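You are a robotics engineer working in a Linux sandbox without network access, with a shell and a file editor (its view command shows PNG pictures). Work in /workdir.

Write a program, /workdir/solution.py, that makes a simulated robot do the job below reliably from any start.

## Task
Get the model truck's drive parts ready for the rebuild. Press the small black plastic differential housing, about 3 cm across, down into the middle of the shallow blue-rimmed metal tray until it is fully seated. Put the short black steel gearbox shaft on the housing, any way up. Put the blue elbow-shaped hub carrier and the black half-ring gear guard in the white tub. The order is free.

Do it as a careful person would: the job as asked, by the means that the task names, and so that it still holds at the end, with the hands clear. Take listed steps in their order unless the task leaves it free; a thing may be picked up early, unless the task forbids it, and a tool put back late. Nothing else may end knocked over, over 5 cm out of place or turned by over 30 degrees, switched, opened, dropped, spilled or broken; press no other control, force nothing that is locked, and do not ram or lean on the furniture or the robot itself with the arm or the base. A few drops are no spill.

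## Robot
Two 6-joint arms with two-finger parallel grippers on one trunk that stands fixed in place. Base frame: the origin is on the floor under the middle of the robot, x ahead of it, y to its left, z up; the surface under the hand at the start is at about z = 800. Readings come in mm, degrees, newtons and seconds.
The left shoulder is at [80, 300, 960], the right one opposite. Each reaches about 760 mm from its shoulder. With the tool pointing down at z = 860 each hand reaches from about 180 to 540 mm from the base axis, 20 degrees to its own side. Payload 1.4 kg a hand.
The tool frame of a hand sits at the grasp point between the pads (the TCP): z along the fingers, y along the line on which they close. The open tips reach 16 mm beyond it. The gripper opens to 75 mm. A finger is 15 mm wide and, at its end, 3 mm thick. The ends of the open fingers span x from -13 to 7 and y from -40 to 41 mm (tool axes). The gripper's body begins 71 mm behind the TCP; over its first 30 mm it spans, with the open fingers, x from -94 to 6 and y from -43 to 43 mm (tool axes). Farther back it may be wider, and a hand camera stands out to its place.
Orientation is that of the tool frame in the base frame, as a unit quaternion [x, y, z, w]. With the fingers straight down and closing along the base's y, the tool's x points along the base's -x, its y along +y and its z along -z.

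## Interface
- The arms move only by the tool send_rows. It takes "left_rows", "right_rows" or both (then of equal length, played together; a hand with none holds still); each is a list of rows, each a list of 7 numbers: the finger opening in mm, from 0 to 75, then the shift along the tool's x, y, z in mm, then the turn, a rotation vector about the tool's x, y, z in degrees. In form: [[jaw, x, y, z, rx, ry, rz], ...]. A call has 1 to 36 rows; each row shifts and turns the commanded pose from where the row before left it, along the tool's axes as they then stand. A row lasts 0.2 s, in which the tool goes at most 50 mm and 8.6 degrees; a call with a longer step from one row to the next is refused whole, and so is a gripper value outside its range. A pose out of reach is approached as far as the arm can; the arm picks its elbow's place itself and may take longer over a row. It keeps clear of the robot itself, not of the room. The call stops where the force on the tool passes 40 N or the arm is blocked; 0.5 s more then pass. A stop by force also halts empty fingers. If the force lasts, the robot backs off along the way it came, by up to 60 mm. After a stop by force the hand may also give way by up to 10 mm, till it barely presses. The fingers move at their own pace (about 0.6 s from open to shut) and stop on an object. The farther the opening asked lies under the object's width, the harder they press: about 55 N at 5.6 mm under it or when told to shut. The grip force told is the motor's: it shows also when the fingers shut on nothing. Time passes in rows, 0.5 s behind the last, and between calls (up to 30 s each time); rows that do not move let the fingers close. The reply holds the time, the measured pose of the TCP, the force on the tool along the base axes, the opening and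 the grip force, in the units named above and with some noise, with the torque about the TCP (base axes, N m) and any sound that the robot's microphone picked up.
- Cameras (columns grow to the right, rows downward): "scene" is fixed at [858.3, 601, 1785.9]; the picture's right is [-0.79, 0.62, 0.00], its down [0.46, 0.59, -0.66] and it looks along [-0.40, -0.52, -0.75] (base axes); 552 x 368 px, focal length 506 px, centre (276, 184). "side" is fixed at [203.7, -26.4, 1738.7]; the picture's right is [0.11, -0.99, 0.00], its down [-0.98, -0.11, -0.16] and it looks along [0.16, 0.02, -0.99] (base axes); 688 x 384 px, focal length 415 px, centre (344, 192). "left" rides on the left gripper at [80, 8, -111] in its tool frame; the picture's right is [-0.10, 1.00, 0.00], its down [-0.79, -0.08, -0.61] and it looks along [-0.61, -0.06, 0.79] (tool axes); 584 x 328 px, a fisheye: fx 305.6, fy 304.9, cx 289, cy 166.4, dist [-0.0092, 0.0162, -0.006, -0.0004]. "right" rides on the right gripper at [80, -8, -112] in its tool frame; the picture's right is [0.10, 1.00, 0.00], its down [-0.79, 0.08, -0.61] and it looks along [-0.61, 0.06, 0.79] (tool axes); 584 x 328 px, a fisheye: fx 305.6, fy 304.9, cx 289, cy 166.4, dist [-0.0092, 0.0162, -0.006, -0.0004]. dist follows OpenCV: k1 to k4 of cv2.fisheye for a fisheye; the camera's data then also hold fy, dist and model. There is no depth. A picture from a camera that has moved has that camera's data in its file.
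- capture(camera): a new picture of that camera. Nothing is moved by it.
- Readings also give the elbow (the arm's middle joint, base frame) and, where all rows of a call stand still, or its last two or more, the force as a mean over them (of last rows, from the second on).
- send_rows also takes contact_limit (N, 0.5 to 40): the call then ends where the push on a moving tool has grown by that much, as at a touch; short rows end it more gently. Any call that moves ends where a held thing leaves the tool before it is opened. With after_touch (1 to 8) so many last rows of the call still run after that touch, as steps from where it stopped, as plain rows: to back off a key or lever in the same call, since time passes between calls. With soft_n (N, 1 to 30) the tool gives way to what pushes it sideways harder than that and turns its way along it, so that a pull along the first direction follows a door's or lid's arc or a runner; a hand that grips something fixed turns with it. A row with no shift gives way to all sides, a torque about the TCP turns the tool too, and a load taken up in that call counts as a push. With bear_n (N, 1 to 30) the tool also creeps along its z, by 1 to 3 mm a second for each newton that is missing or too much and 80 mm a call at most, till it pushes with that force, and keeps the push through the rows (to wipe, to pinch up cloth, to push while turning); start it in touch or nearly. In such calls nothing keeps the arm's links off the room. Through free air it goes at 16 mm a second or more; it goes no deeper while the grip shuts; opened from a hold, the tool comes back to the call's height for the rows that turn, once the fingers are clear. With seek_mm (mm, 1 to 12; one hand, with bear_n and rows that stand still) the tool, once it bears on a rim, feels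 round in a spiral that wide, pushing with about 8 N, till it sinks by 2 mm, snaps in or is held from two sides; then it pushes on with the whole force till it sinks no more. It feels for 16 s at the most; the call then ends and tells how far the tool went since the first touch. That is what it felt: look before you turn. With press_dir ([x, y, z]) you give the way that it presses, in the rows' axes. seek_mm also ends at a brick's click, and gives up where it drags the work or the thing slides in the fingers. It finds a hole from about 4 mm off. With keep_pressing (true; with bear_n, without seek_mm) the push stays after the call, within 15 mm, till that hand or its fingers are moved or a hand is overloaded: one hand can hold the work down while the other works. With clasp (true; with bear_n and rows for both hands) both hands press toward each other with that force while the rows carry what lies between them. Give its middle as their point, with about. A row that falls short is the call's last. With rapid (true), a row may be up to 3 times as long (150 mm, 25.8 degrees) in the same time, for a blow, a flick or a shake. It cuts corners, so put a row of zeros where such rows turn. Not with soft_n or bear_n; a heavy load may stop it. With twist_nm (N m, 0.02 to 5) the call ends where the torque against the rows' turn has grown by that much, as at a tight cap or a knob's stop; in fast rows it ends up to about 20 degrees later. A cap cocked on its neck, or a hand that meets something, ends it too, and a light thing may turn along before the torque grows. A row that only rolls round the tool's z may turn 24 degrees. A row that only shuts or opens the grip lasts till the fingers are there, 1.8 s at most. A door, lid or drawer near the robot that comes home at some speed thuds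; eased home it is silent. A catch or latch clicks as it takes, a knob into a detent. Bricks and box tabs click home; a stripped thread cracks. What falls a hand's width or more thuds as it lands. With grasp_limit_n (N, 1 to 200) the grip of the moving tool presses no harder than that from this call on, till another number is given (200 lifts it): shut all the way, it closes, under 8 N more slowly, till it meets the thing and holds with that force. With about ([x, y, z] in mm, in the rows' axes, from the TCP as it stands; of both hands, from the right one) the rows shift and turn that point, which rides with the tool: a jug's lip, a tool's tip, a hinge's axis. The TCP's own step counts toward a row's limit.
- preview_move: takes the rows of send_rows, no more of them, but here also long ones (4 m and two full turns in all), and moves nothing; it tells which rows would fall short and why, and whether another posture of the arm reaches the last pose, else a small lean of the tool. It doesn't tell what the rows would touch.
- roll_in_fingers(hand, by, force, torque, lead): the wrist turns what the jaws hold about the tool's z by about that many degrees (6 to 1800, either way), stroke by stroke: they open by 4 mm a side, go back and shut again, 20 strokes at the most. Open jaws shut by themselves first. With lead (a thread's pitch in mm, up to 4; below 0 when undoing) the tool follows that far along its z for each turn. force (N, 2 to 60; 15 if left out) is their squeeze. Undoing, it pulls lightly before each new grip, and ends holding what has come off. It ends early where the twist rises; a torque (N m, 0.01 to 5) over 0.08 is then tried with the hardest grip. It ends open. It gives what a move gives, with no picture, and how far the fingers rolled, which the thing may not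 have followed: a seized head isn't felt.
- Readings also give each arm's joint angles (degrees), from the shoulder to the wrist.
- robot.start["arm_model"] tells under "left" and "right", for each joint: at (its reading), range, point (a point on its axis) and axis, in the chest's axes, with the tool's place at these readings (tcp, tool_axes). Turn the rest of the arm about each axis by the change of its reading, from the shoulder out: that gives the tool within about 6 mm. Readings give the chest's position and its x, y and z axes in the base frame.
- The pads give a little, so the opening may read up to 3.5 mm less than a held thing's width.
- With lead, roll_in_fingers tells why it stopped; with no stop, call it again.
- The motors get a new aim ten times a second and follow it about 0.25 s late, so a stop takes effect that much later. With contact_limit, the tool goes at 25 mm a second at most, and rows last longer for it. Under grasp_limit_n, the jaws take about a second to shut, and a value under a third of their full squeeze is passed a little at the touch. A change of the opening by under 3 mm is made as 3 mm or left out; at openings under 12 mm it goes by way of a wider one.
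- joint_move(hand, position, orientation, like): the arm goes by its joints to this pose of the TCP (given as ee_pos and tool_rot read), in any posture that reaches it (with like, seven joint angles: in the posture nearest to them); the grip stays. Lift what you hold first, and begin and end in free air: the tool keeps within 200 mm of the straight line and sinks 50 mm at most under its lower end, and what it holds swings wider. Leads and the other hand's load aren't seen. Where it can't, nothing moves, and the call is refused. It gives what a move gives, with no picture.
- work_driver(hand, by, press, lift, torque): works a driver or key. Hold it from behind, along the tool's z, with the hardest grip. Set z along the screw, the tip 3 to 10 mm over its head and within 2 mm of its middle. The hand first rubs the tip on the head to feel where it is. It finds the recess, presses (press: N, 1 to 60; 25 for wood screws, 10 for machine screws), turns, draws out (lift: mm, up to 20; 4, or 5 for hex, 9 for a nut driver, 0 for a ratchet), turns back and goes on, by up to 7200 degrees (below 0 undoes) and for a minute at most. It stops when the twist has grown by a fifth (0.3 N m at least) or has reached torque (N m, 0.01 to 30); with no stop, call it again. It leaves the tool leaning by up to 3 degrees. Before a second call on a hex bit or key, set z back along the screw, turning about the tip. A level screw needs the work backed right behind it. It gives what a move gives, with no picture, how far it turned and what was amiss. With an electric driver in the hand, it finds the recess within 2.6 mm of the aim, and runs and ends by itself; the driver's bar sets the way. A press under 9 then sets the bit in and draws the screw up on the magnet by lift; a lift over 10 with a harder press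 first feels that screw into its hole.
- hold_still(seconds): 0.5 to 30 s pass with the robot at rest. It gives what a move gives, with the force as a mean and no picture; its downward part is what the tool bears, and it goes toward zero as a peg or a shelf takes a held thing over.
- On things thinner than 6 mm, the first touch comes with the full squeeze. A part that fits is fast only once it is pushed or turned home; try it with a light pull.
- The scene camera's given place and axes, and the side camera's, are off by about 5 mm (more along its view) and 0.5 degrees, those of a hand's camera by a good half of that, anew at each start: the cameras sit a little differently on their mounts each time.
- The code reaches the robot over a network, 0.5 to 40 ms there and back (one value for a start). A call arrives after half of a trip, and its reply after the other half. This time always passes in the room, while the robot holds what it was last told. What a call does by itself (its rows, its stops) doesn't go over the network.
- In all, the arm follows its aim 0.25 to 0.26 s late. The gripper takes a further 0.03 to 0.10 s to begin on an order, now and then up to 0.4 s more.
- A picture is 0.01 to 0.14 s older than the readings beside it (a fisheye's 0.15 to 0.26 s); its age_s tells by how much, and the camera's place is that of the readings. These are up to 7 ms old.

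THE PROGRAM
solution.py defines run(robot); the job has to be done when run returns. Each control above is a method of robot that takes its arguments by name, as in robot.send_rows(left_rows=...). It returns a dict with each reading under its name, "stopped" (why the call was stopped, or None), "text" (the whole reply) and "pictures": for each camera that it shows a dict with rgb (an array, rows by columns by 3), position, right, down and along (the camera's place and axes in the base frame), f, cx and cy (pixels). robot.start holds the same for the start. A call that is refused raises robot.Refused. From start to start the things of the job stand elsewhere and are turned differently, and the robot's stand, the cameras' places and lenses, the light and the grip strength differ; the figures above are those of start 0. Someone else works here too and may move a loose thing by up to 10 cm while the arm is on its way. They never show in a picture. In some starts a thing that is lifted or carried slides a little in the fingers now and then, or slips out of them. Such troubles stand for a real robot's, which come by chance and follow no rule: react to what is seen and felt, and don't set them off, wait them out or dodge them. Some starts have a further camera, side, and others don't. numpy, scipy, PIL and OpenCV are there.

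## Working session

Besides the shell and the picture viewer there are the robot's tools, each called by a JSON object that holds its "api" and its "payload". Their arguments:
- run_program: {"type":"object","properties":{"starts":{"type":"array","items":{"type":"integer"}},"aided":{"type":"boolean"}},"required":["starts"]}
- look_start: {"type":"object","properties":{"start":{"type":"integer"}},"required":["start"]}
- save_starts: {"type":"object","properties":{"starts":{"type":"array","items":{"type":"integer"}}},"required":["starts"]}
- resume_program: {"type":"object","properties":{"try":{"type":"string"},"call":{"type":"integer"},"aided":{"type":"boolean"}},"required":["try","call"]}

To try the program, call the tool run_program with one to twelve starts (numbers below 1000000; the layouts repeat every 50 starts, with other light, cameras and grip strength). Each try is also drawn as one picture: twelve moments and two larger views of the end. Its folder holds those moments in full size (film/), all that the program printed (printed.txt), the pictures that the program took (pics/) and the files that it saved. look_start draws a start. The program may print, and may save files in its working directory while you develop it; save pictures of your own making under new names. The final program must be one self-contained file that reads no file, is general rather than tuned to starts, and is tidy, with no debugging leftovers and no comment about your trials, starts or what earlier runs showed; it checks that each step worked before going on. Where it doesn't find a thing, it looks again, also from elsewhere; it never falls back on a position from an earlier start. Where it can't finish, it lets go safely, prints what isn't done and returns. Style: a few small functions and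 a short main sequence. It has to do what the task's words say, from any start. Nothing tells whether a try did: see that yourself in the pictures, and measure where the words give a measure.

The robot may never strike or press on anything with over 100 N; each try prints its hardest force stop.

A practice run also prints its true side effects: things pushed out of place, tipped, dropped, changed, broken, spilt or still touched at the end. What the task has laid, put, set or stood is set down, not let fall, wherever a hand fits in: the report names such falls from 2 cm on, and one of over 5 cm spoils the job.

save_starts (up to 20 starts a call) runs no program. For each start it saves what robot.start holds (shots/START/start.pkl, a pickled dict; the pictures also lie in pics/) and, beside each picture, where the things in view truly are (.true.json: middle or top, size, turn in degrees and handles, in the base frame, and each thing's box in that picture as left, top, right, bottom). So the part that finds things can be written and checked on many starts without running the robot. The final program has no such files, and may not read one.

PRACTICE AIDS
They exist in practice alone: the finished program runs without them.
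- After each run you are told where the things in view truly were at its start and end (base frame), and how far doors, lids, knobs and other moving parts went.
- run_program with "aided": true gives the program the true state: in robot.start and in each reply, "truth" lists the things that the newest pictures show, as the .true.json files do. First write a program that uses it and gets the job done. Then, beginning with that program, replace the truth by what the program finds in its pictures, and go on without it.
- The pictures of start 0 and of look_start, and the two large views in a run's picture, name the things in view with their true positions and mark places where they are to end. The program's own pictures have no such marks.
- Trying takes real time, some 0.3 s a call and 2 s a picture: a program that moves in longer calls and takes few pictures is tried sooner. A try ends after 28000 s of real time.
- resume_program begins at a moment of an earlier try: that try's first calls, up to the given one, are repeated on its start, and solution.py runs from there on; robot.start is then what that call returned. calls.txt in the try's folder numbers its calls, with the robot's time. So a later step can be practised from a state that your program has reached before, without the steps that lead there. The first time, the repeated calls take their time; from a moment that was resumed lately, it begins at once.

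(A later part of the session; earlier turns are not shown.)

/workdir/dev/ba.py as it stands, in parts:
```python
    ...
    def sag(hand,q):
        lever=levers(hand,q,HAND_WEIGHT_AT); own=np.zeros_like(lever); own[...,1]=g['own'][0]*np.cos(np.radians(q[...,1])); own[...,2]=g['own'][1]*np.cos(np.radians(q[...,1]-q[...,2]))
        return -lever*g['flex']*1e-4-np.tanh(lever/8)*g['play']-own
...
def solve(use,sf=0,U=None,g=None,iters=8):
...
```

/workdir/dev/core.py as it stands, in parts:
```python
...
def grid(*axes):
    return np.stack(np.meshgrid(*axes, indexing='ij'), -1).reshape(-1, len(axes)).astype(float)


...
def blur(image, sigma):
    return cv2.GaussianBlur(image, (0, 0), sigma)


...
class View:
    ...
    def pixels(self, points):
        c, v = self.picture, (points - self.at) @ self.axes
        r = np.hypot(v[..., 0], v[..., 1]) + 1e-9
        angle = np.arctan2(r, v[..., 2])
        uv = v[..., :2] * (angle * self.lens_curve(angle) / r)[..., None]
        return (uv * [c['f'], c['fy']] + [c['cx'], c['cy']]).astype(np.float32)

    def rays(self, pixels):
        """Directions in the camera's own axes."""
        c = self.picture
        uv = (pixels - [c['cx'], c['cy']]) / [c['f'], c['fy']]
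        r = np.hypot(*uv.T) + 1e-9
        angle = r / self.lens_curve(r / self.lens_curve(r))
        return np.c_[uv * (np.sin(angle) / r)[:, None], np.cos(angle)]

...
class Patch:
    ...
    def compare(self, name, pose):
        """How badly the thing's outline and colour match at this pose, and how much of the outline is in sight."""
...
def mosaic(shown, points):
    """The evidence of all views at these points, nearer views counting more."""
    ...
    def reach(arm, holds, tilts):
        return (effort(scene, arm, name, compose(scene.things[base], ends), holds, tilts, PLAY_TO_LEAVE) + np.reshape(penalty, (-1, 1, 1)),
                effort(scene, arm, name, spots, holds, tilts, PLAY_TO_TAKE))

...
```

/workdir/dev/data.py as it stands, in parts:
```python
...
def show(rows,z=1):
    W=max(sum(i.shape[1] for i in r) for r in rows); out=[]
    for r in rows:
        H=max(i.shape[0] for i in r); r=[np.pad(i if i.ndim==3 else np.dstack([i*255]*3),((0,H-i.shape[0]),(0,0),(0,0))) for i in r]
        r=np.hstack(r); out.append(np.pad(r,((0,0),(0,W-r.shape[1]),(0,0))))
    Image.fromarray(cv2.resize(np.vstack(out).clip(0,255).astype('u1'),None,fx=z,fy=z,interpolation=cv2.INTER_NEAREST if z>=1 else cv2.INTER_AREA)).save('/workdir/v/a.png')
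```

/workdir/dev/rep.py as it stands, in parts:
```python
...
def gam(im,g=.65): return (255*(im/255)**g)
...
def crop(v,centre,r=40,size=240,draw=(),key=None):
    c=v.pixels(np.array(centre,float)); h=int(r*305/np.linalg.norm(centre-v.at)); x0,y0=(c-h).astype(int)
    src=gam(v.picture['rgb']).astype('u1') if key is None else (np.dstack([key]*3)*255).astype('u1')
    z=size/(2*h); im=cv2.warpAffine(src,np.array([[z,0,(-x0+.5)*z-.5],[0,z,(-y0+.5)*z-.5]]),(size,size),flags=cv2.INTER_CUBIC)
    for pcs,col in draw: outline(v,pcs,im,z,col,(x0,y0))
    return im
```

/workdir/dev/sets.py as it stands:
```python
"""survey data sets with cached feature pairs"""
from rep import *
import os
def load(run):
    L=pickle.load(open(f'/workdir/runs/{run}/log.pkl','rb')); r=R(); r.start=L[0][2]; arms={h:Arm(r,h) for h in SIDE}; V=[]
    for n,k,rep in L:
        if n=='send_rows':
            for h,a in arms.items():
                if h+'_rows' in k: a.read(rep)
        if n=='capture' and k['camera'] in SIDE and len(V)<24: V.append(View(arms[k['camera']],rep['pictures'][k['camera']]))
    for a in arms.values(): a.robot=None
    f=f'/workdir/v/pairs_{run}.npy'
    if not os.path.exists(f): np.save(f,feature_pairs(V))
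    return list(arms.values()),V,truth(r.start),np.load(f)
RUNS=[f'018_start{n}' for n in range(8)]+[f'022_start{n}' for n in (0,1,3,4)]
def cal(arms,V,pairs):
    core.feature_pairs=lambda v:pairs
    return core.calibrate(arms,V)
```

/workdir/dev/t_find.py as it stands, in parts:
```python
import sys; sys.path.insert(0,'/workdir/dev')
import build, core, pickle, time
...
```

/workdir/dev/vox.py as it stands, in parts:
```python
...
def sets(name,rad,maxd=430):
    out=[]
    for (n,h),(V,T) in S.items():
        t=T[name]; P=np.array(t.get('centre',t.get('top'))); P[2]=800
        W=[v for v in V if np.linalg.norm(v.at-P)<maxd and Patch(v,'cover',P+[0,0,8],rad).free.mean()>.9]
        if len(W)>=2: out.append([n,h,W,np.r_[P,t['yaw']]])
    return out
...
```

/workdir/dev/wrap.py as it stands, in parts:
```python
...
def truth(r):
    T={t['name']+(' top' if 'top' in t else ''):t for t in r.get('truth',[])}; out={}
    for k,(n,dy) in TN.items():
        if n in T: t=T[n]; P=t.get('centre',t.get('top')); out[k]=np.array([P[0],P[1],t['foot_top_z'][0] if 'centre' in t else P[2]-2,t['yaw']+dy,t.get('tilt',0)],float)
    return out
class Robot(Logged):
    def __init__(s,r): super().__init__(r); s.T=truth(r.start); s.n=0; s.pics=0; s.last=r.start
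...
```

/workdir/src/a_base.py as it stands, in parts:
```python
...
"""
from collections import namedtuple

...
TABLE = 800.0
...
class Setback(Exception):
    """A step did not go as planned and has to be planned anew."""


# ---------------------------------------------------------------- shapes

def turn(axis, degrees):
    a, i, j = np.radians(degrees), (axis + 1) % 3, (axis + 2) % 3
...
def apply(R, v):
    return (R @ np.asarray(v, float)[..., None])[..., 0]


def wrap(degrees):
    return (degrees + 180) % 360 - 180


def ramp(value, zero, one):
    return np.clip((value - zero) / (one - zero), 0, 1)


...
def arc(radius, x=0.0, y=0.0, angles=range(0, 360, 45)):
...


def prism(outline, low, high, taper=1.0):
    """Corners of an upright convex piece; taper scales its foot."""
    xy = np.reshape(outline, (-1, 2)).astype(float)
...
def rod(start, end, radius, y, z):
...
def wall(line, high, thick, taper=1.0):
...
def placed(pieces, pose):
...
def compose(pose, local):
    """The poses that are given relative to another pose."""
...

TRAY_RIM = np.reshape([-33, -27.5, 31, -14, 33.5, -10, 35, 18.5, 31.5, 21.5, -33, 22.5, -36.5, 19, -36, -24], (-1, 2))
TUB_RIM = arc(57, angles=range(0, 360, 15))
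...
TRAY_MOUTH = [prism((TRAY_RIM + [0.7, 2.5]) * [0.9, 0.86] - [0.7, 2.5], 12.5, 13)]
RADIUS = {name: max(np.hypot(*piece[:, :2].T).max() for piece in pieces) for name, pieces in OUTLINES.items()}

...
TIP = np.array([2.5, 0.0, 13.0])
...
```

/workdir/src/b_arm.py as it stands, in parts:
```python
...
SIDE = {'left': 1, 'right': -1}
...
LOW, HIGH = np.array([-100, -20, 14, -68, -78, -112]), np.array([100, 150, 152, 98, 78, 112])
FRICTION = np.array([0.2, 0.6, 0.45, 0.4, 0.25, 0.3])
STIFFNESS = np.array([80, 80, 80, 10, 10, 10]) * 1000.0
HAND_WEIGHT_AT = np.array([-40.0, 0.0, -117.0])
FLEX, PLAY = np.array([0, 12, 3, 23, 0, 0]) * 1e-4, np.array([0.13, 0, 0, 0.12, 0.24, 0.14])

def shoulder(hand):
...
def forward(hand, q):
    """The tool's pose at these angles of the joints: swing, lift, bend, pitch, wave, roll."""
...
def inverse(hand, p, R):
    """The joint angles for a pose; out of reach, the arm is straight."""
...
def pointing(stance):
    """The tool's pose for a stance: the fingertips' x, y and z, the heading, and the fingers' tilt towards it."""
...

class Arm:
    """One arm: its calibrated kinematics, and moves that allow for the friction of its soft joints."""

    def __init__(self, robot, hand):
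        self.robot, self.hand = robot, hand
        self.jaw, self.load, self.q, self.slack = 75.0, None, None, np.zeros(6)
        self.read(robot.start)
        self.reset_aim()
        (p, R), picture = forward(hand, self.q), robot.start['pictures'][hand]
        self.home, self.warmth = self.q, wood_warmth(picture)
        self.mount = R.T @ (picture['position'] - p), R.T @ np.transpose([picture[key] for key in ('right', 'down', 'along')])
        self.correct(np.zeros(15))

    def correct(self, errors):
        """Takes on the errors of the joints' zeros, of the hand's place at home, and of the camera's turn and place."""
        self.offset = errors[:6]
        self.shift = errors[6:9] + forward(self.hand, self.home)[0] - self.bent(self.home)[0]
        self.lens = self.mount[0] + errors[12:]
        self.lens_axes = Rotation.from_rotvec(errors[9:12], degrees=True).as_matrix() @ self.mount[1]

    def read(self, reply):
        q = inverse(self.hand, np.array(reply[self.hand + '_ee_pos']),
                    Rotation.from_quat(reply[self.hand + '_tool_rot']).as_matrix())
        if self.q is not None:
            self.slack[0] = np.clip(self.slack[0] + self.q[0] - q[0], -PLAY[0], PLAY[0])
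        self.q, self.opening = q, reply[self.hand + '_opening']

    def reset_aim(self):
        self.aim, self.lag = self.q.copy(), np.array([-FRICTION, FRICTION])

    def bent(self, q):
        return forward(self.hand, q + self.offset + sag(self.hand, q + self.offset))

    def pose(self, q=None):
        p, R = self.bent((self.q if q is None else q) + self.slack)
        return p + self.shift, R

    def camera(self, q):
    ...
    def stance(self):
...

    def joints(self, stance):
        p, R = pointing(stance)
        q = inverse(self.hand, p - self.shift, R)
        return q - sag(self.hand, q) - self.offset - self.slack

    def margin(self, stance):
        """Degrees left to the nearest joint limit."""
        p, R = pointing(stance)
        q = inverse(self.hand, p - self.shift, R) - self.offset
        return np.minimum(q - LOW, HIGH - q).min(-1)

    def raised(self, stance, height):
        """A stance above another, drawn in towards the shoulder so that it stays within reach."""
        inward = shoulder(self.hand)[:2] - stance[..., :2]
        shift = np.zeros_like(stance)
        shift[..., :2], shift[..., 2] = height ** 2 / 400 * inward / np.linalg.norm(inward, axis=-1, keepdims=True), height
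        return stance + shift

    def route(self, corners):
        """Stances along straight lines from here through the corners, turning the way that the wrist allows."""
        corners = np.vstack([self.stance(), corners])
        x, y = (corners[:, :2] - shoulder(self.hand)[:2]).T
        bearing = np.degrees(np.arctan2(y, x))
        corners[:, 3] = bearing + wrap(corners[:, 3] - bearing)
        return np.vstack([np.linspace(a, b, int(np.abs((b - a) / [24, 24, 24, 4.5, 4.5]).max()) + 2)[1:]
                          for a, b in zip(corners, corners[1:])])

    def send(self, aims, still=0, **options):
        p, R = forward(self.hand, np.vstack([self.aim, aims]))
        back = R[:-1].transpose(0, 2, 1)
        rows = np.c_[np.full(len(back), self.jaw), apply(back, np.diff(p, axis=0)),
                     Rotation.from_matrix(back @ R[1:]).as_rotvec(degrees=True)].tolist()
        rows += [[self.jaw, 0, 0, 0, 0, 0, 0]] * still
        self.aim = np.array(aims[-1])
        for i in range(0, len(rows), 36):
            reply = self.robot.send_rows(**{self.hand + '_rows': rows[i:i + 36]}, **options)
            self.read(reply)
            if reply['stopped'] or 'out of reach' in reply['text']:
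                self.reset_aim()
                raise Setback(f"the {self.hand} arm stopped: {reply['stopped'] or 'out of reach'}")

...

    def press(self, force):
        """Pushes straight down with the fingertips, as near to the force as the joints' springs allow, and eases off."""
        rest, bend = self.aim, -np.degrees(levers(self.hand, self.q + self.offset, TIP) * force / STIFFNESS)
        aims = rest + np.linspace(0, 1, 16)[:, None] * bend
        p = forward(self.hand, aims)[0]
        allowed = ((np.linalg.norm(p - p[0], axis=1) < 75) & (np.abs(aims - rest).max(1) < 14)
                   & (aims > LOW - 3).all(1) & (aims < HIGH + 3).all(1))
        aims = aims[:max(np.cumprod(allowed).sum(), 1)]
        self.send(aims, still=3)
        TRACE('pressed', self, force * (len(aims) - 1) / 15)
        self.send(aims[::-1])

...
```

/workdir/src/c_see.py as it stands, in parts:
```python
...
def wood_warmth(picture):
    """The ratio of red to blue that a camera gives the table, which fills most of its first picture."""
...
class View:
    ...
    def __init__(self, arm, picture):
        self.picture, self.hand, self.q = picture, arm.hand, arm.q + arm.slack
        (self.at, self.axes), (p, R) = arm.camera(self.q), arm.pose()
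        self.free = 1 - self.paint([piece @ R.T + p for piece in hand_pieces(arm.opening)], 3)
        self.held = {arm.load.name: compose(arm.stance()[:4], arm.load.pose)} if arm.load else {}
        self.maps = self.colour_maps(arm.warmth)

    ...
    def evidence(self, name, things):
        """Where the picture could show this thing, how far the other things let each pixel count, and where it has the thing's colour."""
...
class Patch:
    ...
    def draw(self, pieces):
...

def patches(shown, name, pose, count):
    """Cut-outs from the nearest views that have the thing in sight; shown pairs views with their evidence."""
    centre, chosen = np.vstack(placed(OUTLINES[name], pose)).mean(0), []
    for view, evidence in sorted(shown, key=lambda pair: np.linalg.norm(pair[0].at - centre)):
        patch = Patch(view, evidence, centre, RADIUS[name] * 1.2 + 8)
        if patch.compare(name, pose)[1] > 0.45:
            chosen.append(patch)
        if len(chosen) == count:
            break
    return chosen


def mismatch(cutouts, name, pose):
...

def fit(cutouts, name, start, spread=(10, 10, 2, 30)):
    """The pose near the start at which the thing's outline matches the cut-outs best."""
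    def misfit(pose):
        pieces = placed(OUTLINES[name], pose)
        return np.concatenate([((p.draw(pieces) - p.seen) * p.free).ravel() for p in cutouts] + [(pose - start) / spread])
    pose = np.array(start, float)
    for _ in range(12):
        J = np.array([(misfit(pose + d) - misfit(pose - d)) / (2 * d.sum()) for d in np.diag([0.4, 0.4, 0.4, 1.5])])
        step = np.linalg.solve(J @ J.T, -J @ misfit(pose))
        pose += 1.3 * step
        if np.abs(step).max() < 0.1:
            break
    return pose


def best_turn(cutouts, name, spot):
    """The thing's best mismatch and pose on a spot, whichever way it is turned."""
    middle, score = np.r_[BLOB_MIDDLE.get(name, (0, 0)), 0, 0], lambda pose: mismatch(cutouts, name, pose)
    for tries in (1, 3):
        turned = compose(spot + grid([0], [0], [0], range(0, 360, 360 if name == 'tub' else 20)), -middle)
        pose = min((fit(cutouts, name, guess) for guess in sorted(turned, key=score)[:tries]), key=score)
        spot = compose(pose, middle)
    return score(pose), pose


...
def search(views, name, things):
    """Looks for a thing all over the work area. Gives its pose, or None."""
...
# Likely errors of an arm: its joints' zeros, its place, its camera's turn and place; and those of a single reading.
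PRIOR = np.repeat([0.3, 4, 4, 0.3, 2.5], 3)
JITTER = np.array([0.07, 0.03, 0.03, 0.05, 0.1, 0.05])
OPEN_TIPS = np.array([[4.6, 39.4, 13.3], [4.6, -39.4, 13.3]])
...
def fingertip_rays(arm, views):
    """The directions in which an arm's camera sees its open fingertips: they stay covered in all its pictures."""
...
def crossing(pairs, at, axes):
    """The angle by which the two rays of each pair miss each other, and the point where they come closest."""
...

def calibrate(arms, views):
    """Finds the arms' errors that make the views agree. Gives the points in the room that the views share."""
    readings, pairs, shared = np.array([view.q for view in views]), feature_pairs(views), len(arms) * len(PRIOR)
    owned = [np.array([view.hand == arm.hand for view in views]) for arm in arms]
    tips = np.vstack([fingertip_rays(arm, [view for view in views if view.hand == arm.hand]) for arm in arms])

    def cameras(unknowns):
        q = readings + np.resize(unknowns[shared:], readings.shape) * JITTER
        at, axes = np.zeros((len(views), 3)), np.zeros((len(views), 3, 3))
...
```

View /workdir/start0/pics/000_side.png

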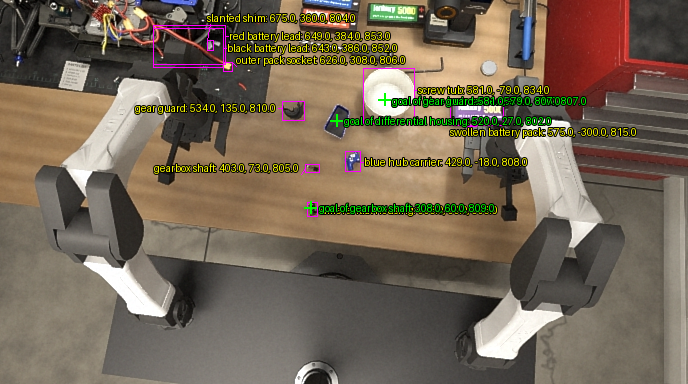

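```bash
cd /workdir; cp -r src v/src_022
python3 - <<'EOF'
import re
s=open('src/a_base.py').read()
s=s.replace("from collections import namedtuple","from collections import Counter, namedtuple")
i=s.index("TRAY_RIM ="); j=s.index("RADIUS = {")
s=s[:i]+'''TRAY_RIM = np.reshape([-29.6, -28.3, 29.1, -15.4, 35.5, -8.5, 37.2, 16.6, 31, 22.3, -30.4, 23, -36.3, 16.9, -36.1, -23.6], (-1, 2))
TUB_RIM = arc(57, angles=range(0, 360, 15))
TRAY_FLOOR, TUB_FLOOR, TUB_FLOOR_RADIUS = 2.0, 4.0, 47.0
OUTLINES = {
    'tub': [prism(TUB_RIM, 66, 67)],
    'tray': [prism(TRAY_RIM, 0, 11.8, 0.91)],
    'carrier': [prism([-19.8, 8.9, 3.9, 9.2, 5.8, 17.1, -17.8, 17], 0, 18.9), rod(-3.5, 18.4, 7.4, -8.3, 8.3),
                prism([-15, 10.7, -15.5, -3.3, -6, -10.8, 7.4, -6.6, 1.5, 10.3], 0, 17.4), prism(arc(2.5, -6.8, -14.1), 10.4, 17.9)],
    'guard': wall(arc(19.6, 4.5, -5.7, np.linspace(-12, 209, 8)), 17, 2.6) + [
        prism([-24.3, -20.9, -20.3, 10.2, -11.4, 19.2, 1.4, 20.5, 4.3, -0.5], 0, 2.5),
        prism([3.3, 19.9, 16.3, 11.6, 21.7, -8.2, -0.3, 1.1], 0, 8.4)],
    'housing': [np.array([(-11.9, -3.4, 0), (13, -4.4, 0), (7.7, 7.8, 0), (-9.7, 1.9, 0), (10.6, 9.1, 3.5), (0, -5.6, 3.9),
                          (-10.1, -5.1, 13.4), (15.9, -6.5, 12.4), (12.4, 5.3, 12.8), (-11.2, 4.6, 10.9)]),
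                prism([-14.9, -3, -7.2, -3.2, 0.2, 7.2, -14, 5.3], 0, 6.2),
                prism(arc(1.7, -10.1, -8.5), 6.9, 11.4), prism(arc(1.7, 3.1, 6.5), 0, 12.1)],
    'shaft': [rod(-13.2, -3.6, 4.7, 0, 5), rod(-15.3, 16.1, 1.3, 0, 4.4), rod(9.6, 12.1, 2.5, 0, 8.2)],
}
SOLIDS = dict(OUTLINES, tub=wall(np.r_[TUB_RIM, TUB_RIM[:1]], 67, 3, 0.86),
              tray=wall(np.r_[TRAY_RIM, TRAY_RIM[:1]] * 0.96, 13, 3, 0.91))
SCREENS = dict(OUTLINES, tub=[prism(TUB_RIM, 0, 67, 0.86)], tray=[])
TRAY_MOUTH = [prism(TRAY_RIM * [0.9, 0.86] - [0, 0.3], 11.5, 12)]
'''+s[j:]
open('src/a_base.py','w').write(s)

s=open('src/b_arm.py').read()
s=s.replace("FRICTION = np.array([0.2,","FRICTION = np.array([0.33,")
s=s.replace("FLEX, PLAY = np.array([0, 12, 3, 23, 0, 0]) * 1e-4, np.array([0.13, 0, 0, 0.12, 0.24, 0.14])","FLEX, PLAY = np.array([0, 12, 3, 23, 0, 0]) * 1e-4, np.array([0, 0, 0, 0.12, 0.24, 0.14])\nBACKLASH = np.array([0.14, 0, 0, 0, 0, 0])\nBODY_FRONT = 180.0")
i=s.index("class Arm:"); j=s.index("    def correct(")
s=s[:i]+'''class Arm:
    """One arm: its calibrated kinematics, and moves that allow for the friction of its soft joints."""

    def __init__(self, robot, hand):
        self.robot, self.hand, self.jaw, self.load, self.q = robot, hand, 75.0, None, np.zeros(6)
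        self.read(robot.start)
        self.reset_aim()
        (p, R), picture = forward(hand, self.motors), robot.start['pictures'][hand]
        self.home, self.warmth = self.motors, wood_warmth(picture)
        self.mount = R.T @ (picture['position'] - p), R.T @ np.transpose([picture[key] for key in ('right', 'down', 'along')])
        self.correct(np.zeros(15))

'''+s[j:]
s=s.replace("        self.offset = errors[:6]\n","        self.errors, self.offset = errors, errors[:6]\n")
i=s.index("    def read("); j=s.index("    def bent(")
s=s[:i]+'''    def read(self, reply):
        self.motors = inverse(self.hand, np.array(reply[self.hand + '_ee_pos']),
                              Rotation.from_quat(reply[self.hand + '_tool_rot']).as_matrix())
        self.q = np.clip(self.q, self.motors - BACKLASH, self.motors + BACKLASH)
        self.opening = reply[self.hand + '_opening']

    def reset_aim(self):
        self.aim, self.lag = self.motors, np.array([-FRICTION, FRICTION])

'''+s[j:]
s=s.replace('''    def pose(self, q=None):
        p, R = self.bent((self.q if q is None else q) + self.slack)''','''    def pose(self):
        p, R = self.bent(self.q)''')
i=s.index("    def joints("); j=s.index("    def route(")
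s=s[:i]+'''    def joints(self, stance):
        p, R = pointing(stance)
        q = inverse(self.hand, p - self.shift, R)
        return q - sag(self.hand, q) - self.offset

    def margin(self, stance):
        """About how many degrees are left to a joint's limit, or till the camera meets the robot's body."""
        p, R = pointing(stance)
        q = inverse(self.hand, p - self.shift, R) - self.offset
        return np.minimum(np.minimum(q - LOW, HIGH - q).min(-1), ((p + R @ self.lens)[..., 0] - BODY_FRONT) / 2)

    def raised(self, stance, height):
        """A stance above another, drawn in towards the shoulder where it would be out of reach."""
        above = stance + [0, 0, height, 0, 0]
        inward = shoulder(self.hand)[:2] - stance[..., :2]
        stretch = ramp(inverse(self.hand, *pointing(above - [*self.shift, 0, 0]))[..., 2:3], 30, 14)
        above[..., :2] += stretch * height ** 2 / 400 * inward / np.linalg.norm(inward, axis=-1, keepdims=True)
        return above

'''+s[j:]
i=s.index("    def send("); j=s.index("    def press(")
s=s[:i]+'''    def steps(self, path, step):
        """Joint angles along a path, in steps that a row allows."""
        steps = []
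        for start, end in zip(path, path[1:]):
            p, R = forward(self.hand, np.linspace(start, end, 5))
            angle = np.degrees(Rotation.from_matrix(R[:-1].transpose(0, 2, 1) @ R[1:]).magnitude().max())
            count = np.ceil(4 * max(np.linalg.norm(np.diff(p, axis=0), axis=1).max() / step, angle / 7, 0.01))
            steps += list(np.linspace(start, end, int(count) + 1)[1:])
        return steps

    def send(self, aims, still=0, **options):
        p, R = forward(self.hand, np.array([self.aim, *self.steps([self.aim, *aims], 45)]))
        back = R[:-1].transpose(0, 2, 1)
        rows = np.c_[np.full(len(back), self.jaw), apply(back, np.diff(p, axis=0)),
                     Rotation.from_matrix(back @ R[1:]).as_rotvec(degrees=True)].tolist()
        rows += [[self.jaw, 0, 0, 0, 0, 0, 0]] * still
        for i in range(0, len(rows), 36):
            reply = self.robot.send_rows(**{self.hand + '_rows': rows[i:i + 36]}, **options)
            if reply['stopped'] or 'out of reach' in reply['text']:
                self.read(reply)
                self.reset_aim()
                raise Stopped(f"the {self.hand} arm stopped: {reply['stopped'] or 'out of reach'}")
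        self.read(reply)
        self.aim = aims[-1]

    def go(self, corners, step=40, still=0):
        """Passes through stances, aiming ahead of each joint by the lag that it last showed."""
        targets = np.clip(self.joints(self.route(corners)), LOW - 3, HIGH + 3)
        lag, last, way, aims = self.aim - self.q, self.q, np.zeros(6, int), []
        for q in self.steps([self.q, *targets], step):
            going = np.abs(q - last) > 0.06
            self.q = np.where(going & (np.sign(q - last) != way), last, self.q)
            way = np.where(going, np.sign(q - last), way).astype(int)
            lag = np.where(going, self.lag[(way > 0) * 1, range(6)], lag)
            last = np.where(going, q, last)
            aims.append(last + lag)
        self.send(aims, still)
        for j in np.flatnonzero(way):
            self.lag[int(way[j] > 0), j] = np.clip(self.aim[j] - self.q[j], -2.5, 2.5)

    def land(self, stance, tolerance):
        """Comes down slowly on a stance, and lifts to try again if the fingertips end too far aside."""
        for tries_left in (3, 2, 1, 0):
            self.go(stance, step=0.6)
            x, y, z = (self.stance() - stance)[:3]
            TRACE('land', x, y, z)
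            if np.hypot(x, y) > tolerance and tries_left:
                self.go(self.raised(stance, 9), step=1.5)
            elif z < tolerance:
                break

'''+s[j:]
s=s.replace("self.send(aims[::-1])","self.send(aims[::-1])")
open('src/b_arm.py','w').write(s)

s=open('src/a_base.py').read()
s=s.replace('''    """A step did not go as planned and has to be planned anew."""
''','''    """A step did not go as planned and has to be planned anew."""


class Stopped(Setback):
    """The robot ended a move early."""
''')
open('src/a_base.py','w').write(s)

s=open('src/c_see.py').read()
s=s.replace("arm.hand, arm.q + arm.slack","arm.hand, arm.q")
s=s.replace("def patches(shown, name, pose, count):","def patches(shown, name, pose, count, least=0.45):").replace("[1] > 0.45:\n            chosen","[1] > least:\n            chosen")
i=s.index("def fit("); j=s.index("def best_turn(")
s=s[:i]+'''def fit(cutouts, name, start, spread=(10, 10, 30)):
    """The pose near the start, and at its height, at which the thing's outline matches the cut-outs best."""
    def misfit(change):
        pieces = placed(OUTLINES[name], start + np.insert(change, 2, 0))
        return np.concatenate([((p.draw(pieces) - p.seen) * p.free).ravel() for p in cutouts] + [change / spread])
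    change = np.zeros(3)
    for _ in range(12):
        J = np.array([(misfit(change + d) - misfit(change - d)) / (2 * d.sum()) for d in np.diag([0.4, 0.4, 1.5])])
        step = np.linalg.solve(J @ J.T, -J @ misfit(change))
        change += 1.3 * step
        if np.abs(step).max() < 0.1:
            break
    return start + np.insert(change, 2, 0)


'''+s[j:]
s=s.replace("PRIOR = np.repeat([0.3, 4, 4, 0.3, 2.5], 3)","PRIOR = np.repeat([0.3, 4, 2, 0.3, 2.5], 3)")
i=s.index("def calibrate(")
s=s[:i]+'''def sightings(views, things):
    """The things as single views show them: the numbers of the view and of the thing, and the ray to its foot."""
    rows = []
    for k, (name, pose) in enumerate(things.items()):
        for i, view in enumerate(views):
            cutouts = patches([(view, view.evidence(name, things))], name, pose, 1, 0.75)
            ray = (fit(cutouts, name, pose, (10, 10, 0.01))[:3] - view.at) @ view.axes
            if np.linalg.norm(ray) < 450 and mismatch(cutouts, name, [*view.at + view.axes @ ray, pose[3]]) < 0.35:
                rows.append([i, k, *ray / np.linalg.norm(ray)])
    return np.reshape(rows, (-1, 5))


def scatter(sights, at, axes):
    """How far each ray to a thing's foot passes from the point on the table where all rays to that foot meet."""
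    i, k = sights[:, :2].astype(int).T
    ways = apply(axes[i], sights[:, 2:])
    lengths = (TABLE - at[i, 2]) / ways[:, 2]
    weights = (k[:, None] == k) * (ways[:, 2] / lengths) ** 2
    feet = weights @ (at[i] + ways * lengths[:, None]) / weights.sum(1, keepdims=True)
    return np.cross(ways, feet - at[i]).ravel()


def calibrate(arms, views, pairs, things):
    """Finds the arms' errors that make the views agree with each other; roughly at first, finely once things are known."""
    readings, sights, shared = np.array([view.q for view in views]), sightings(views, things), len(arms) * len(PRIOR)
    owned = [np.array([view.hand == arm.hand for view in views]) for arm in arms]
    tips = np.vstack([fingertip_rays(arm, [view for view in views if view.hand == arm.hand]) for arm in arms])

    def cameras(unknowns):
        q = readings + np.resize(unknowns[shared:], readings.shape) * JITTER
        at, axes = np.zeros((len(views), 3)), np.zeros((len(views), 3, 3))
        for arm, own, errors in zip(arms, owned, unknowns[:shared].reshape(len(arms), -1)):
            arm.correct(errors * PRIOR)
            at[own], axes[own] = arm.camera(q[own])
        return at, axes

    def cost(unknowns, scale):
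        at, axes = cameras(unknowns)
        ways = np.vstack([(OPEN_TIPS - arm.lens) @ arm.lens_axes for arm in arms])
        at_tips = np.cross(tips, ways / np.linalg.norm(ways, axis=1, keepdims=True)).ravel()
        miss = np.r_[crossing(pairs, at, axes)[0] / scale, scatter(sights, at, axes) / (4 * scale), np.tile(at_tips / 0.002, 8)]
        return np.r_[np.sign(miss) * np.sqrt(2 * np.log1p(miss ** 2 / 2)), unknowns]

    unknowns = np.concatenate([arm.errors / PRIOR for arm in arms])
    for scale in (0.25,) if things else (2, 0.7, 0.25):
        unknowns = least_squares(cost, unknowns, args=(scale,), method='lm', ftol=1e-4).x
    pairs = pairs[np.abs(crossing(pairs, *cameras(unknowns))[0]) < 0.5]
    unknowns = least_squares(cost, np.r_[unknowns, np.zeros(readings.size)], args=(0.08,), method='lm', ftol=1e-3).x
    at, axes = cameras(unknowns)
    for i, view in enumerate(views):
        view.at, view.axes = at[i], axes[i]
    miss, points = crossing(pairs, at, axes)
    TRACE('calibrate', unknowns[:shared].reshape(2, -1) * PRIOR, len(sights))
    return points[np.abs(miss) < 0.15]
'''
open('src/c_see.py','w').write(s)

s=open('dev/wrap.py').read()
s=s.replace("t.get('tilt',0)],float)\n","t.get('tilt',0)],float)\n    if 'shaft' in out: out['shaft'][:4]=core.compose(out['shaft'][:4],[0,.75,0,0])\n")
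open('dev/wrap.py','w').write(s)
s=open('dev/sets.py').read()
i=s.index("def cal(")
s=s[:i]+'''def cal(arms,V,pairs,log=None):
    things={}
    for k in range(2):
        pts=calibrate(arms,V,pairs,things); things={}
        for n in OUTLINES:
            p=search(V,n,things)
            if p is not None: things[n]=p
        if log is not None: log.append(dict(things))
    return things,pts
'''
open('dev/sets.py','w').write(s)
EOF
cat > dev/t_cal.py <<'EOF'
from sets import *
CAL=pickle.load(open('v/truecal.pkl','rb')); S={}
core.TRACE=lambda k,*a: S.__setitem__(a[0],[s for s,p in a[1]]) if k=='search' else S.__setitem__('n',a[1]) if k=='calibrate' else None
st=np.array([[x,y,810,h,t] for x,y,h,t in ((330,60,-60,10),(450,-60,0,20),(600,30,-30,35),(520,120,20,30))],float)
for run in RUNS[int(sys.argv[1])::2]:
    arms,V,T,pairs=load(run); log=[]; t0=time.time(); things,pts=cal(arms,V,pairs,log)
    s=''
    for a,e in zip(arms,CAL[run[-1]]):
        q=a.joints(st*[1,SIDE[a.hand],1,SIDE[a.hand],1]); p,Rm=a.bent(q); p=p+a.shift+Rm@TIP; a.correct(e); p2,Rm=a.bent(q); s+=' dz '+str((p-p2-a.shift-Rm@TIP)[:,2])
    print(run,len(log[0]),S['n'],'%.0fs'%(time.time()-t0),*['%.2f%s'%(S[n][0],(things[n]-T[n][:4])[:2]) if n in things else 'NONE' for n in OUTLINES],s)
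EOF
(OMP_NUM_THREADS=1 python3 dev/t_cal.py 0 > /tmp/o0 2>&1 & sleep 2; OMP_NUM_THREADS=1 python3 dev/t_cal.py 1 > /tmp/o1 2>&1; wait); cat /tmp/o0 /tmp/o1
```

```text
018_start0 6 73 16s 0.09[-1.  -1.5] 0.05[-0.7 -1.4] 0.06[-1.8 -0.1] 0.04[ 0.2 -1.3] 0.05[-1.  -0.8] 0.08[-0.6 -1. ]  dz [-0.   0.2  0.2  0.2] dz [-0.1  0.3  0.4  0.2]
018_start2 6 57 18s 0.09[-0.5  0.3] 0.06[-0.8 -0.2] 0.13[-0.8  1.3] 0.15[-1.4  0.2] 0.08[-1.3  0.2] NONE  dz [0.1 0.4 0.5 0.4] dz [0.1 0.4 0.6 0.4]
018_start4 6 63 18s 0.10[-0.2  1.8] 0.04[-0.9  3.3] 0.06[0.1 2.2] 0.05[-0.4  2.6] 0.07[-0.4  2.3] 0.06[-1.  2.]  dz [0.2 0.2 0.2 0.2] dz [1.1 1.  0.9 0.9]
018_start6 6 61 18s 0.10[-0.5  0.4] 0.04[-0.   0.7] 0.05[0.1 0. ] 0.06[0.5 1.4] 0.06[-0.8  1. ] 0.06[-0.2  0.2]  dz [0.2 0.3 0.3 0.2] dz [-0.3 -0.1  0.  -0.1]
022_start0 5 61 17s 0.08[-0.4 -1. ] 0.05[-0.6 -1.1] 0.06[-1.8  0.2] 0.04[ 0.3 -0.9] 0.04[-1.  -0.4] 0.10[-0.4 -0.6]  dz [-0.1  0.7  0.7  0.4] dz [0.2 0.5 0.7 0.5]
022_start3 6 50 17s 0.10[-0.8  1.2] 0.03[0.5 0.2] 0.07[-1.  -0.4] 0.04[-0.1  0.7] 0.05[-0.2  0.4] 0.06[0.2 0.3]  dz [0.  1.  1.3 0.7] dz [0.5 1.1 1.1 0.8]
018_start1 6 60 16s 0.07[-1.2  1.1] 0.04[-1.2  0.5] 0.05[-1.6  1. ] 0.05[-0.8  1.2] 0.05[-1.   0.3] 0.07[-1.2  0.7]  dz [-0.5 -0.1  0.  -0.2] dz [-0.4 -0.1 -0.1 -0.2]
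018_start3 5 38 17s 0.10[-1.1  1.3] 0.03[0.1 0.5] 0.08[-1.  -0.5] 0.04[-0.3  1. ] 0.05[-0.2  0.6] 0.07[0.4 0.5]  dz [0.1 0.3 0.4 0.3] dz [-0.1  0.4  0.5  0.2]
018_start5 6 59 18s 0.09[-1.6  0.6] 0.04[-0.6 -0.1] 0.05[-1.4 -0.7] 0.05[-2.   0.8] 0.08[-0.6 -0.2] 0.06[-0.5 -0.4]  dz [-0.3  0.1  0.3  0.1] dz [-0.3  0.1  0.3  0.1]
018_start7 6 73 18s 0.06[-0.2 -0.8] 0.04[ 0.2 -0.5] 0.06[-1.  -1.9] 0.05[-0.5  0.2] 0.06[-0.7 -0.1] 0.06[-0.1 -0.4]  dz [-0.1  0.2  0.4  0.3] dz [-0.2  0.1  0.3  0.1]
022_start1 6 60 18s 0.07[-1.2  0.7] 0.04[-1.4  0.2] 0.07[-1.6  0.8] 0.05[-0.8  0.9] 0.05[-0.9  0. ] 0.07[-1.1  0.6]  dz [-0.   0.1  0.2  0.1] dz [-0.4 -0.   0.  -0.2]
022_start4 6 68 17s 0.09[1.6 1.1] 0.03[-0.2  3.4] 0.06[0.6 1.6] 0.05[-0.1  2.5] 0.05[0.2 1.8] 0.06[0.2 1.5]  dz [0.5 1.1 1.5 1.1] dz [3.1 3.6 3.3 3.2]
```

```bash
cd /workdir; cat > /tmp/b.py <<'EOF'
import sys; sys.path.insert(0,'/workdir/dev')
from sets import *
np.set_printoptions(precision=2)
CAL=pickle.load(open('v/truecal.pkl','rb')); S={}
core.TRACE=lambda k,*a: S.__setitem__(a[0],a[1]) if k=='search' else None
ims=[]
for run in ('018_start4','022_start4'):
    arms,V,T,pairs=load(run); things,pts=cal(arms,V,pairs); a=arms[1]; print(a.errors)
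    vs=[v for v in V if v.hand=='right']; r=fingertip_rays(a,vs); v=vs[3]; px=v.pixels(v.at+r@v.axes.T); print(px)
    cov=np.percentile([v.maps['cover'] for v in vs],20,axis=0)
    for p in px: ims.append(crop(v,v.at+(v.rays(p[None])@v.axes.T)[0]*150,10,200,key=cov))
    if run[:3]=='022': ims.append(cv2.resize(gam(v.picture['rgb']).astype('u1'),(356,200)))
print(CAL['4'][1])
arms,V,T,pairs=load('018_start2'); things,pts=cal(arms,V,pairs); print(T['shaft'],[(round(s,2),p) for s,p in S['shaft']])
c=patches([(v,v.evidence('shaft',things)) for v in V],'shaft',T['shaft'][:4],4); p=fit(c,'shaft',T['shaft'][:4]); print(p,[k.compare('shaft',p) for k in c])
near=sorted(V,key=lambda v:np.linalg.norm(v.at-p[:3])); near=[v for v in near if 0<v.pixels(p[:3])[1]<328 and 0<v.pixels(p[:3])[0]<584][:4]
show([ims,[crop(v,p[:3],50,200,[(placed(OUTLINES['shaft'],p),(255,0,0))]) for v in near]+[cv2.resize(k.seen*.7+.3*(1-k.free),(200,200)) for k in c[:3]]])
EOF
python3 /tmp/b.py
```

```text
[ 0.15 -0.59 -0.41  4.28  0.43 -3.16  1.39 -0.29  0.37  0.07 -0.23 -0.06 -4.26 -0.06 -0.38]
[[373.34 131.83]
 [210.71 117.64]]
[ 0.14 -0.2   0.06  4.37  0.32 -3.35  1.53 -1.08  2.56 -0.01 -0.38 -0.17 -3.93 -0.31 -0.19]
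[[373.35 131.82]
 [210.77 117.78]]
[ 0.19 -0.62 -0.47  4.2   0.36 -3.07  2.53 -2.5  -0.82  0.02 -0.21 -0.1  -4.24 -0.22 -0.49]
[249.18 -85.27 800.   -14.     0.  ] [(np.float32(0.8), array([477.59, 221.57, 800.  , 640.28])), (np.float32(0.83), array([ 763.73, -371.79,  800.  ,   60.61])), (np.float32(0.85), array([ 674.78, -373.47,  800.  ,  445.3 ])), (np.float32(0.88), array([ 721.44, -371.22,  800.  ,   67.74])), (np.float32(0.91), array([ 693.59, -373.28,  800.  ,  445.29]))]
[247.61 -85.99 800.   -13.6 ] [(np.float32(0.021936737), np.float32(0.9900873)), (np.float32(0.013282897), np.float32(0.9882788)), (np.float32(0.081671044), np.float32(0.98585415)), (np.float32(0.042921726), np.float32(0.9869775))]
```

View /workdir/v/a.png

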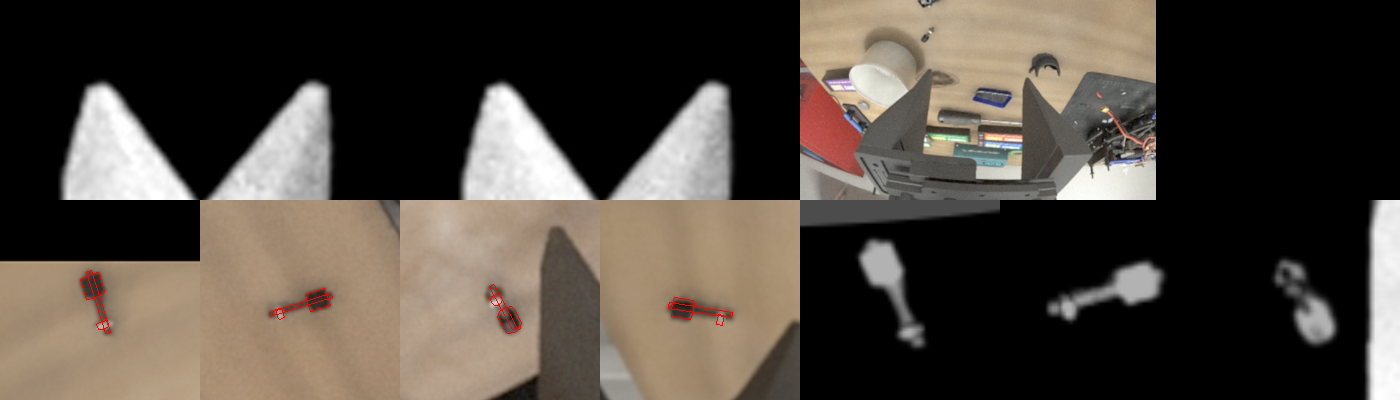

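```bash
cd /workdir; cat > /tmp/b.py <<'EOF'
import sys; sys.path.insert(0,'/workdir/dev')
from sets import *
arms,V,T,pairs=load('022_start4'); things,pts=cal(arms,V,pairs)
S=sightings(V,things); at,axes=np.array([v.at for v in V]),np.array([v.axes for v in V]); r=scatter(S,at,axes).reshape(-1,3)
for i in range(24): print(i,[(list(things)[int(s[1])][:3],round(float(np.linalg.norm(e)),1)) for s,e in zip(S,r) if s[0]==i],end='; ')
print()
for k in range(3): calibrate(arms,V,pairs,things); print(arms[1].errors)
# blob ranks
CAL=pickle.load(open('v/truecal.pkl','rb'))
for run in RUNS:
    arms,V,T,pairs=load(run); A={a.hand:a for a in arms}
    for a,e in zip(arms,CAL[run[-1]]): a.correct(e)
    for v in V: v.at,v.axes=A[v.hand].camera(v.q)
    things={}; out=[]
    for name in OUTLINES:
        shown=[(v,v.evidence(name,things)) for v in V]; height=np.vstack(OUTLINES[name])[:,2].mean()
        points=grid(np.arange(140,790,3),np.arange(-360,360,3),[TABLE+height]).reshape(-1,240,3); (seen,_,colour),size=mosaic(shown,points),RADIUS[name]/9; o=[]
        for var in range(2):
            s=seen if var==0 else cv2.morphologyEx(seen.astype(np.float32),cv2.MORPH_TOPHAT,np.ones((int(RADIUS[name]*.8)|1,)*2))
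            blobs=(blur(s,size)-1.3*blur(s,2.5*size))*np.sqrt(blur(colour,2.5*size)); peaks=(blobs==cv2.dilate(blobs,np.ones((9,9))))&(blobs>.003)
            P=points[peaks][np.argsort(-blobs[peaks])]; hit=np.flatnonzero(np.hypot(*(P-T[name][:3])[:,:2].T)<RADIUS[name]); o.append(int(hit[0]) if len(hit) else -1)
        out.append(o); things[name]=T[name][:4]
    print(run,out)
import json,glob
P=np.array([t['centre'][:2] if 'centre' in t else t['top'][:2] for f in glob.glob('shots/*/pics/*scene*.true.json') for t in json.load(open(f))['things'] if t['name'] in ('differential housing','gearbox shaft','blue hub carrier','gear guard','screw tub','blue parts tray')]); print(P.min(0),P.max(0))
EOF
python3 /tmp/b.py
```

```text
0 [('car', 1.1), ('gua', 0.1)]; 1 [('car', 0.7), ('hou', 0.2)]; 2 [('car', 0.2), ('hou', 0.2), ('sha', 0.2)]; 3 [('tub', 1.7), ('tra', 0.2), ('gua', 0.2), ('sha', 0.1)]; 4 [('tra', 0.1), ('hou', 0.1), ('sha', 0.7)]; 5 [('gua', 0.4), ('hou', 0.6), ('sha', 0.8)]; 6 [('sha', 0.6)]; 7 [('tra', 0.4), ('car', 0.9), ('gua', 0.2), ('hou', 0.5)]; 8 [('tra', 0.2), ('gua', 0.1), ('hou', 0.0), ('sha', 0.6)]; 9 [('tra', 0.3), ('sha', 0.5)]; 10 [('gua', 0.4), ('hou', 0.2), ('sha', 0.6)]; 11 [('car', 0.6), ('hou', 0.6), ('sha', 0.5)]; 12 [('sha', 0.2)]; 13 [('tub', 0.8), ('car', 0.6)]; 14 [('car', 0.3), ('gua', 0.2)]; 15 [('tub', 1.7), ('tra', 0.2), ('gua', 0.3), ('sha', 0.4)]; 16 [('tra', 0.6)]; 17 [('tub', 0.1), ('hou', 0.1)]; 18 [('gua', 0.5), ('hou', 0.1), ('sha', 0.7)]; 19 [('tra', 0.3), ('car', 1.1), ('hou', 0.2), ('sha', 0.5)]; 20 [('tub', 0.7), ('tra', 0.2), ('gua', 0.8), ('hou', 0.2), ('sha', 0.6)]; 21 [('tra', 0.3), ('hou', 0.1), ('sha', 0.2)]; 22 [('tub', 1.5), ('gua', 0.5), ('hou', 0.5), ('sha', 0.2)]; 23 [('tub', 0.8), ('car', 0.7), ('hou', 0.6)]; 
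[ 0.1 -0.2  0.1  4.4  0.3 -3.3  1.6 -1.   2.4 -0.  -0.4 -0.2 -3.9 -0.3 -0.2]
[ 0.1 -0.2  0.1  4.4  0.3 -3.4  1.6 -1.1  2.4 -0.  -0.4 -0.2 -3.9 -0.3 -0.2]
[ 0.1 -0.2  0.1  4.4  0.3 -3.3  1.6 -1.1  2.4 -0.  -0.4 -0.2 -3.9 -0.3 -0.2]
018_start0 [[0, 0], [0, 0], [0, 0], [0, 2], [0, 2], [1, 3]]
018_start1 [[0, 0], [0, 0], [0, 0], [0, 2], [0, 2], [2, 4]]
018_start2 [[0, 0], [0, 0], [0, 0], [0, 2], [0, 2], [3, 7]]
018_start3 [[0, 0], [0, 0], [0, 0], [0, 3], [0, 3], [2, 5]]
018_start4 [[0, 0], [0, 0], [0, 0], [0, 2], [0, 2], [2, 6]]
018_start5 [[0, 0], [0, 0], [0, 0], [0, 1], [0, 1], [1, 2]]
018_start6 [[0, 0], [0, 0], [0, 0], [0, 1], [0, 1], [2, 3]]
018_start7 [[0, 0], [0, 0], [0, 0], [0, 1], [0, 1], [1, 3]]
022_start0 [[0, 0], [0, 0], [0, 0], [0, 3], [0, 2], [3, 6]]
022_start1 [[0, 0], [0, 0], [0, 0], [0, 2], [0, 2], [1, 3]]
022_start3 [[0, 0], [0, 0], [0, 0], [0, 3], [0, 3], [2, 5]]
022_start4 [[0, 0], [0, 0], [0, 0], [0, 2], [0, 2], [1, 4]]
[ 219. -216.] [691. 262.]
```

```bash
cd /workdir; cat > /tmp/b.py <<'EOF'
import sys; sys.path.insert(0,'/workdir/dev')
from sets import *
np.set_printoptions(precision=2)
CAL=pickle.load(open('v/truecal.pkl','rb'))
for run in ('018_start4','022_start4'):
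    arms,V,T,pairs=load(run); things,pts=cal(arms,V,pairs); a=arms[1]; print(run,a.home,a.mount[0],a.shift)
    S=sightings(V,things); S=S[S[:,0]>=12]; q=np.array([v.q for v in V]); c1=a.camera(q); a.correct(CAL['4'][1]); c2=a.camera(q); print((c1[0]-c2[0])[12:].mean(0),a.shift)
    P=np.array([T[list(things)[int(k)]][:3] for k in S[:,1]]); i=S[:,0].astype(int)
    for at,axes in (c1,c2):
        w=apply(axes[i],S[:,2:]); d=at[i]-P; e=d-w*(d*w).sum(1,keepdims=True); print('  ',e.mean(0),e.std(0))
EOF
python3 /tmp/b.py
```

```text
018_start4 [-0.18 63.27 79.58 73.23 -0.46 -0.18] [  80.61   -8.99 -111.58] [18.06 -0.06  0.95]
[-0.73  1.96  1.09] [18.57 -2.35 -0.19]
   [0.02 3.02 1.52] [3.31 3.1  4.  ]
   [0.85 1.21 1.04] [3.12 3.16 4.09]
022_start4 [-0.18 63.27 79.58 73.23 -0.46 -0.18] [  80.61   -8.99 -111.58] [20.55 -0.31  2.44]
[ 0.34 -0.03  2.98] [18.57 -2.35 -0.19]
   [-0.03  1.55  0.74] [0.9  0.85 0.7 ]
   [-0.25  0.81 -0.35] [1.24 1.23 0.96]
```

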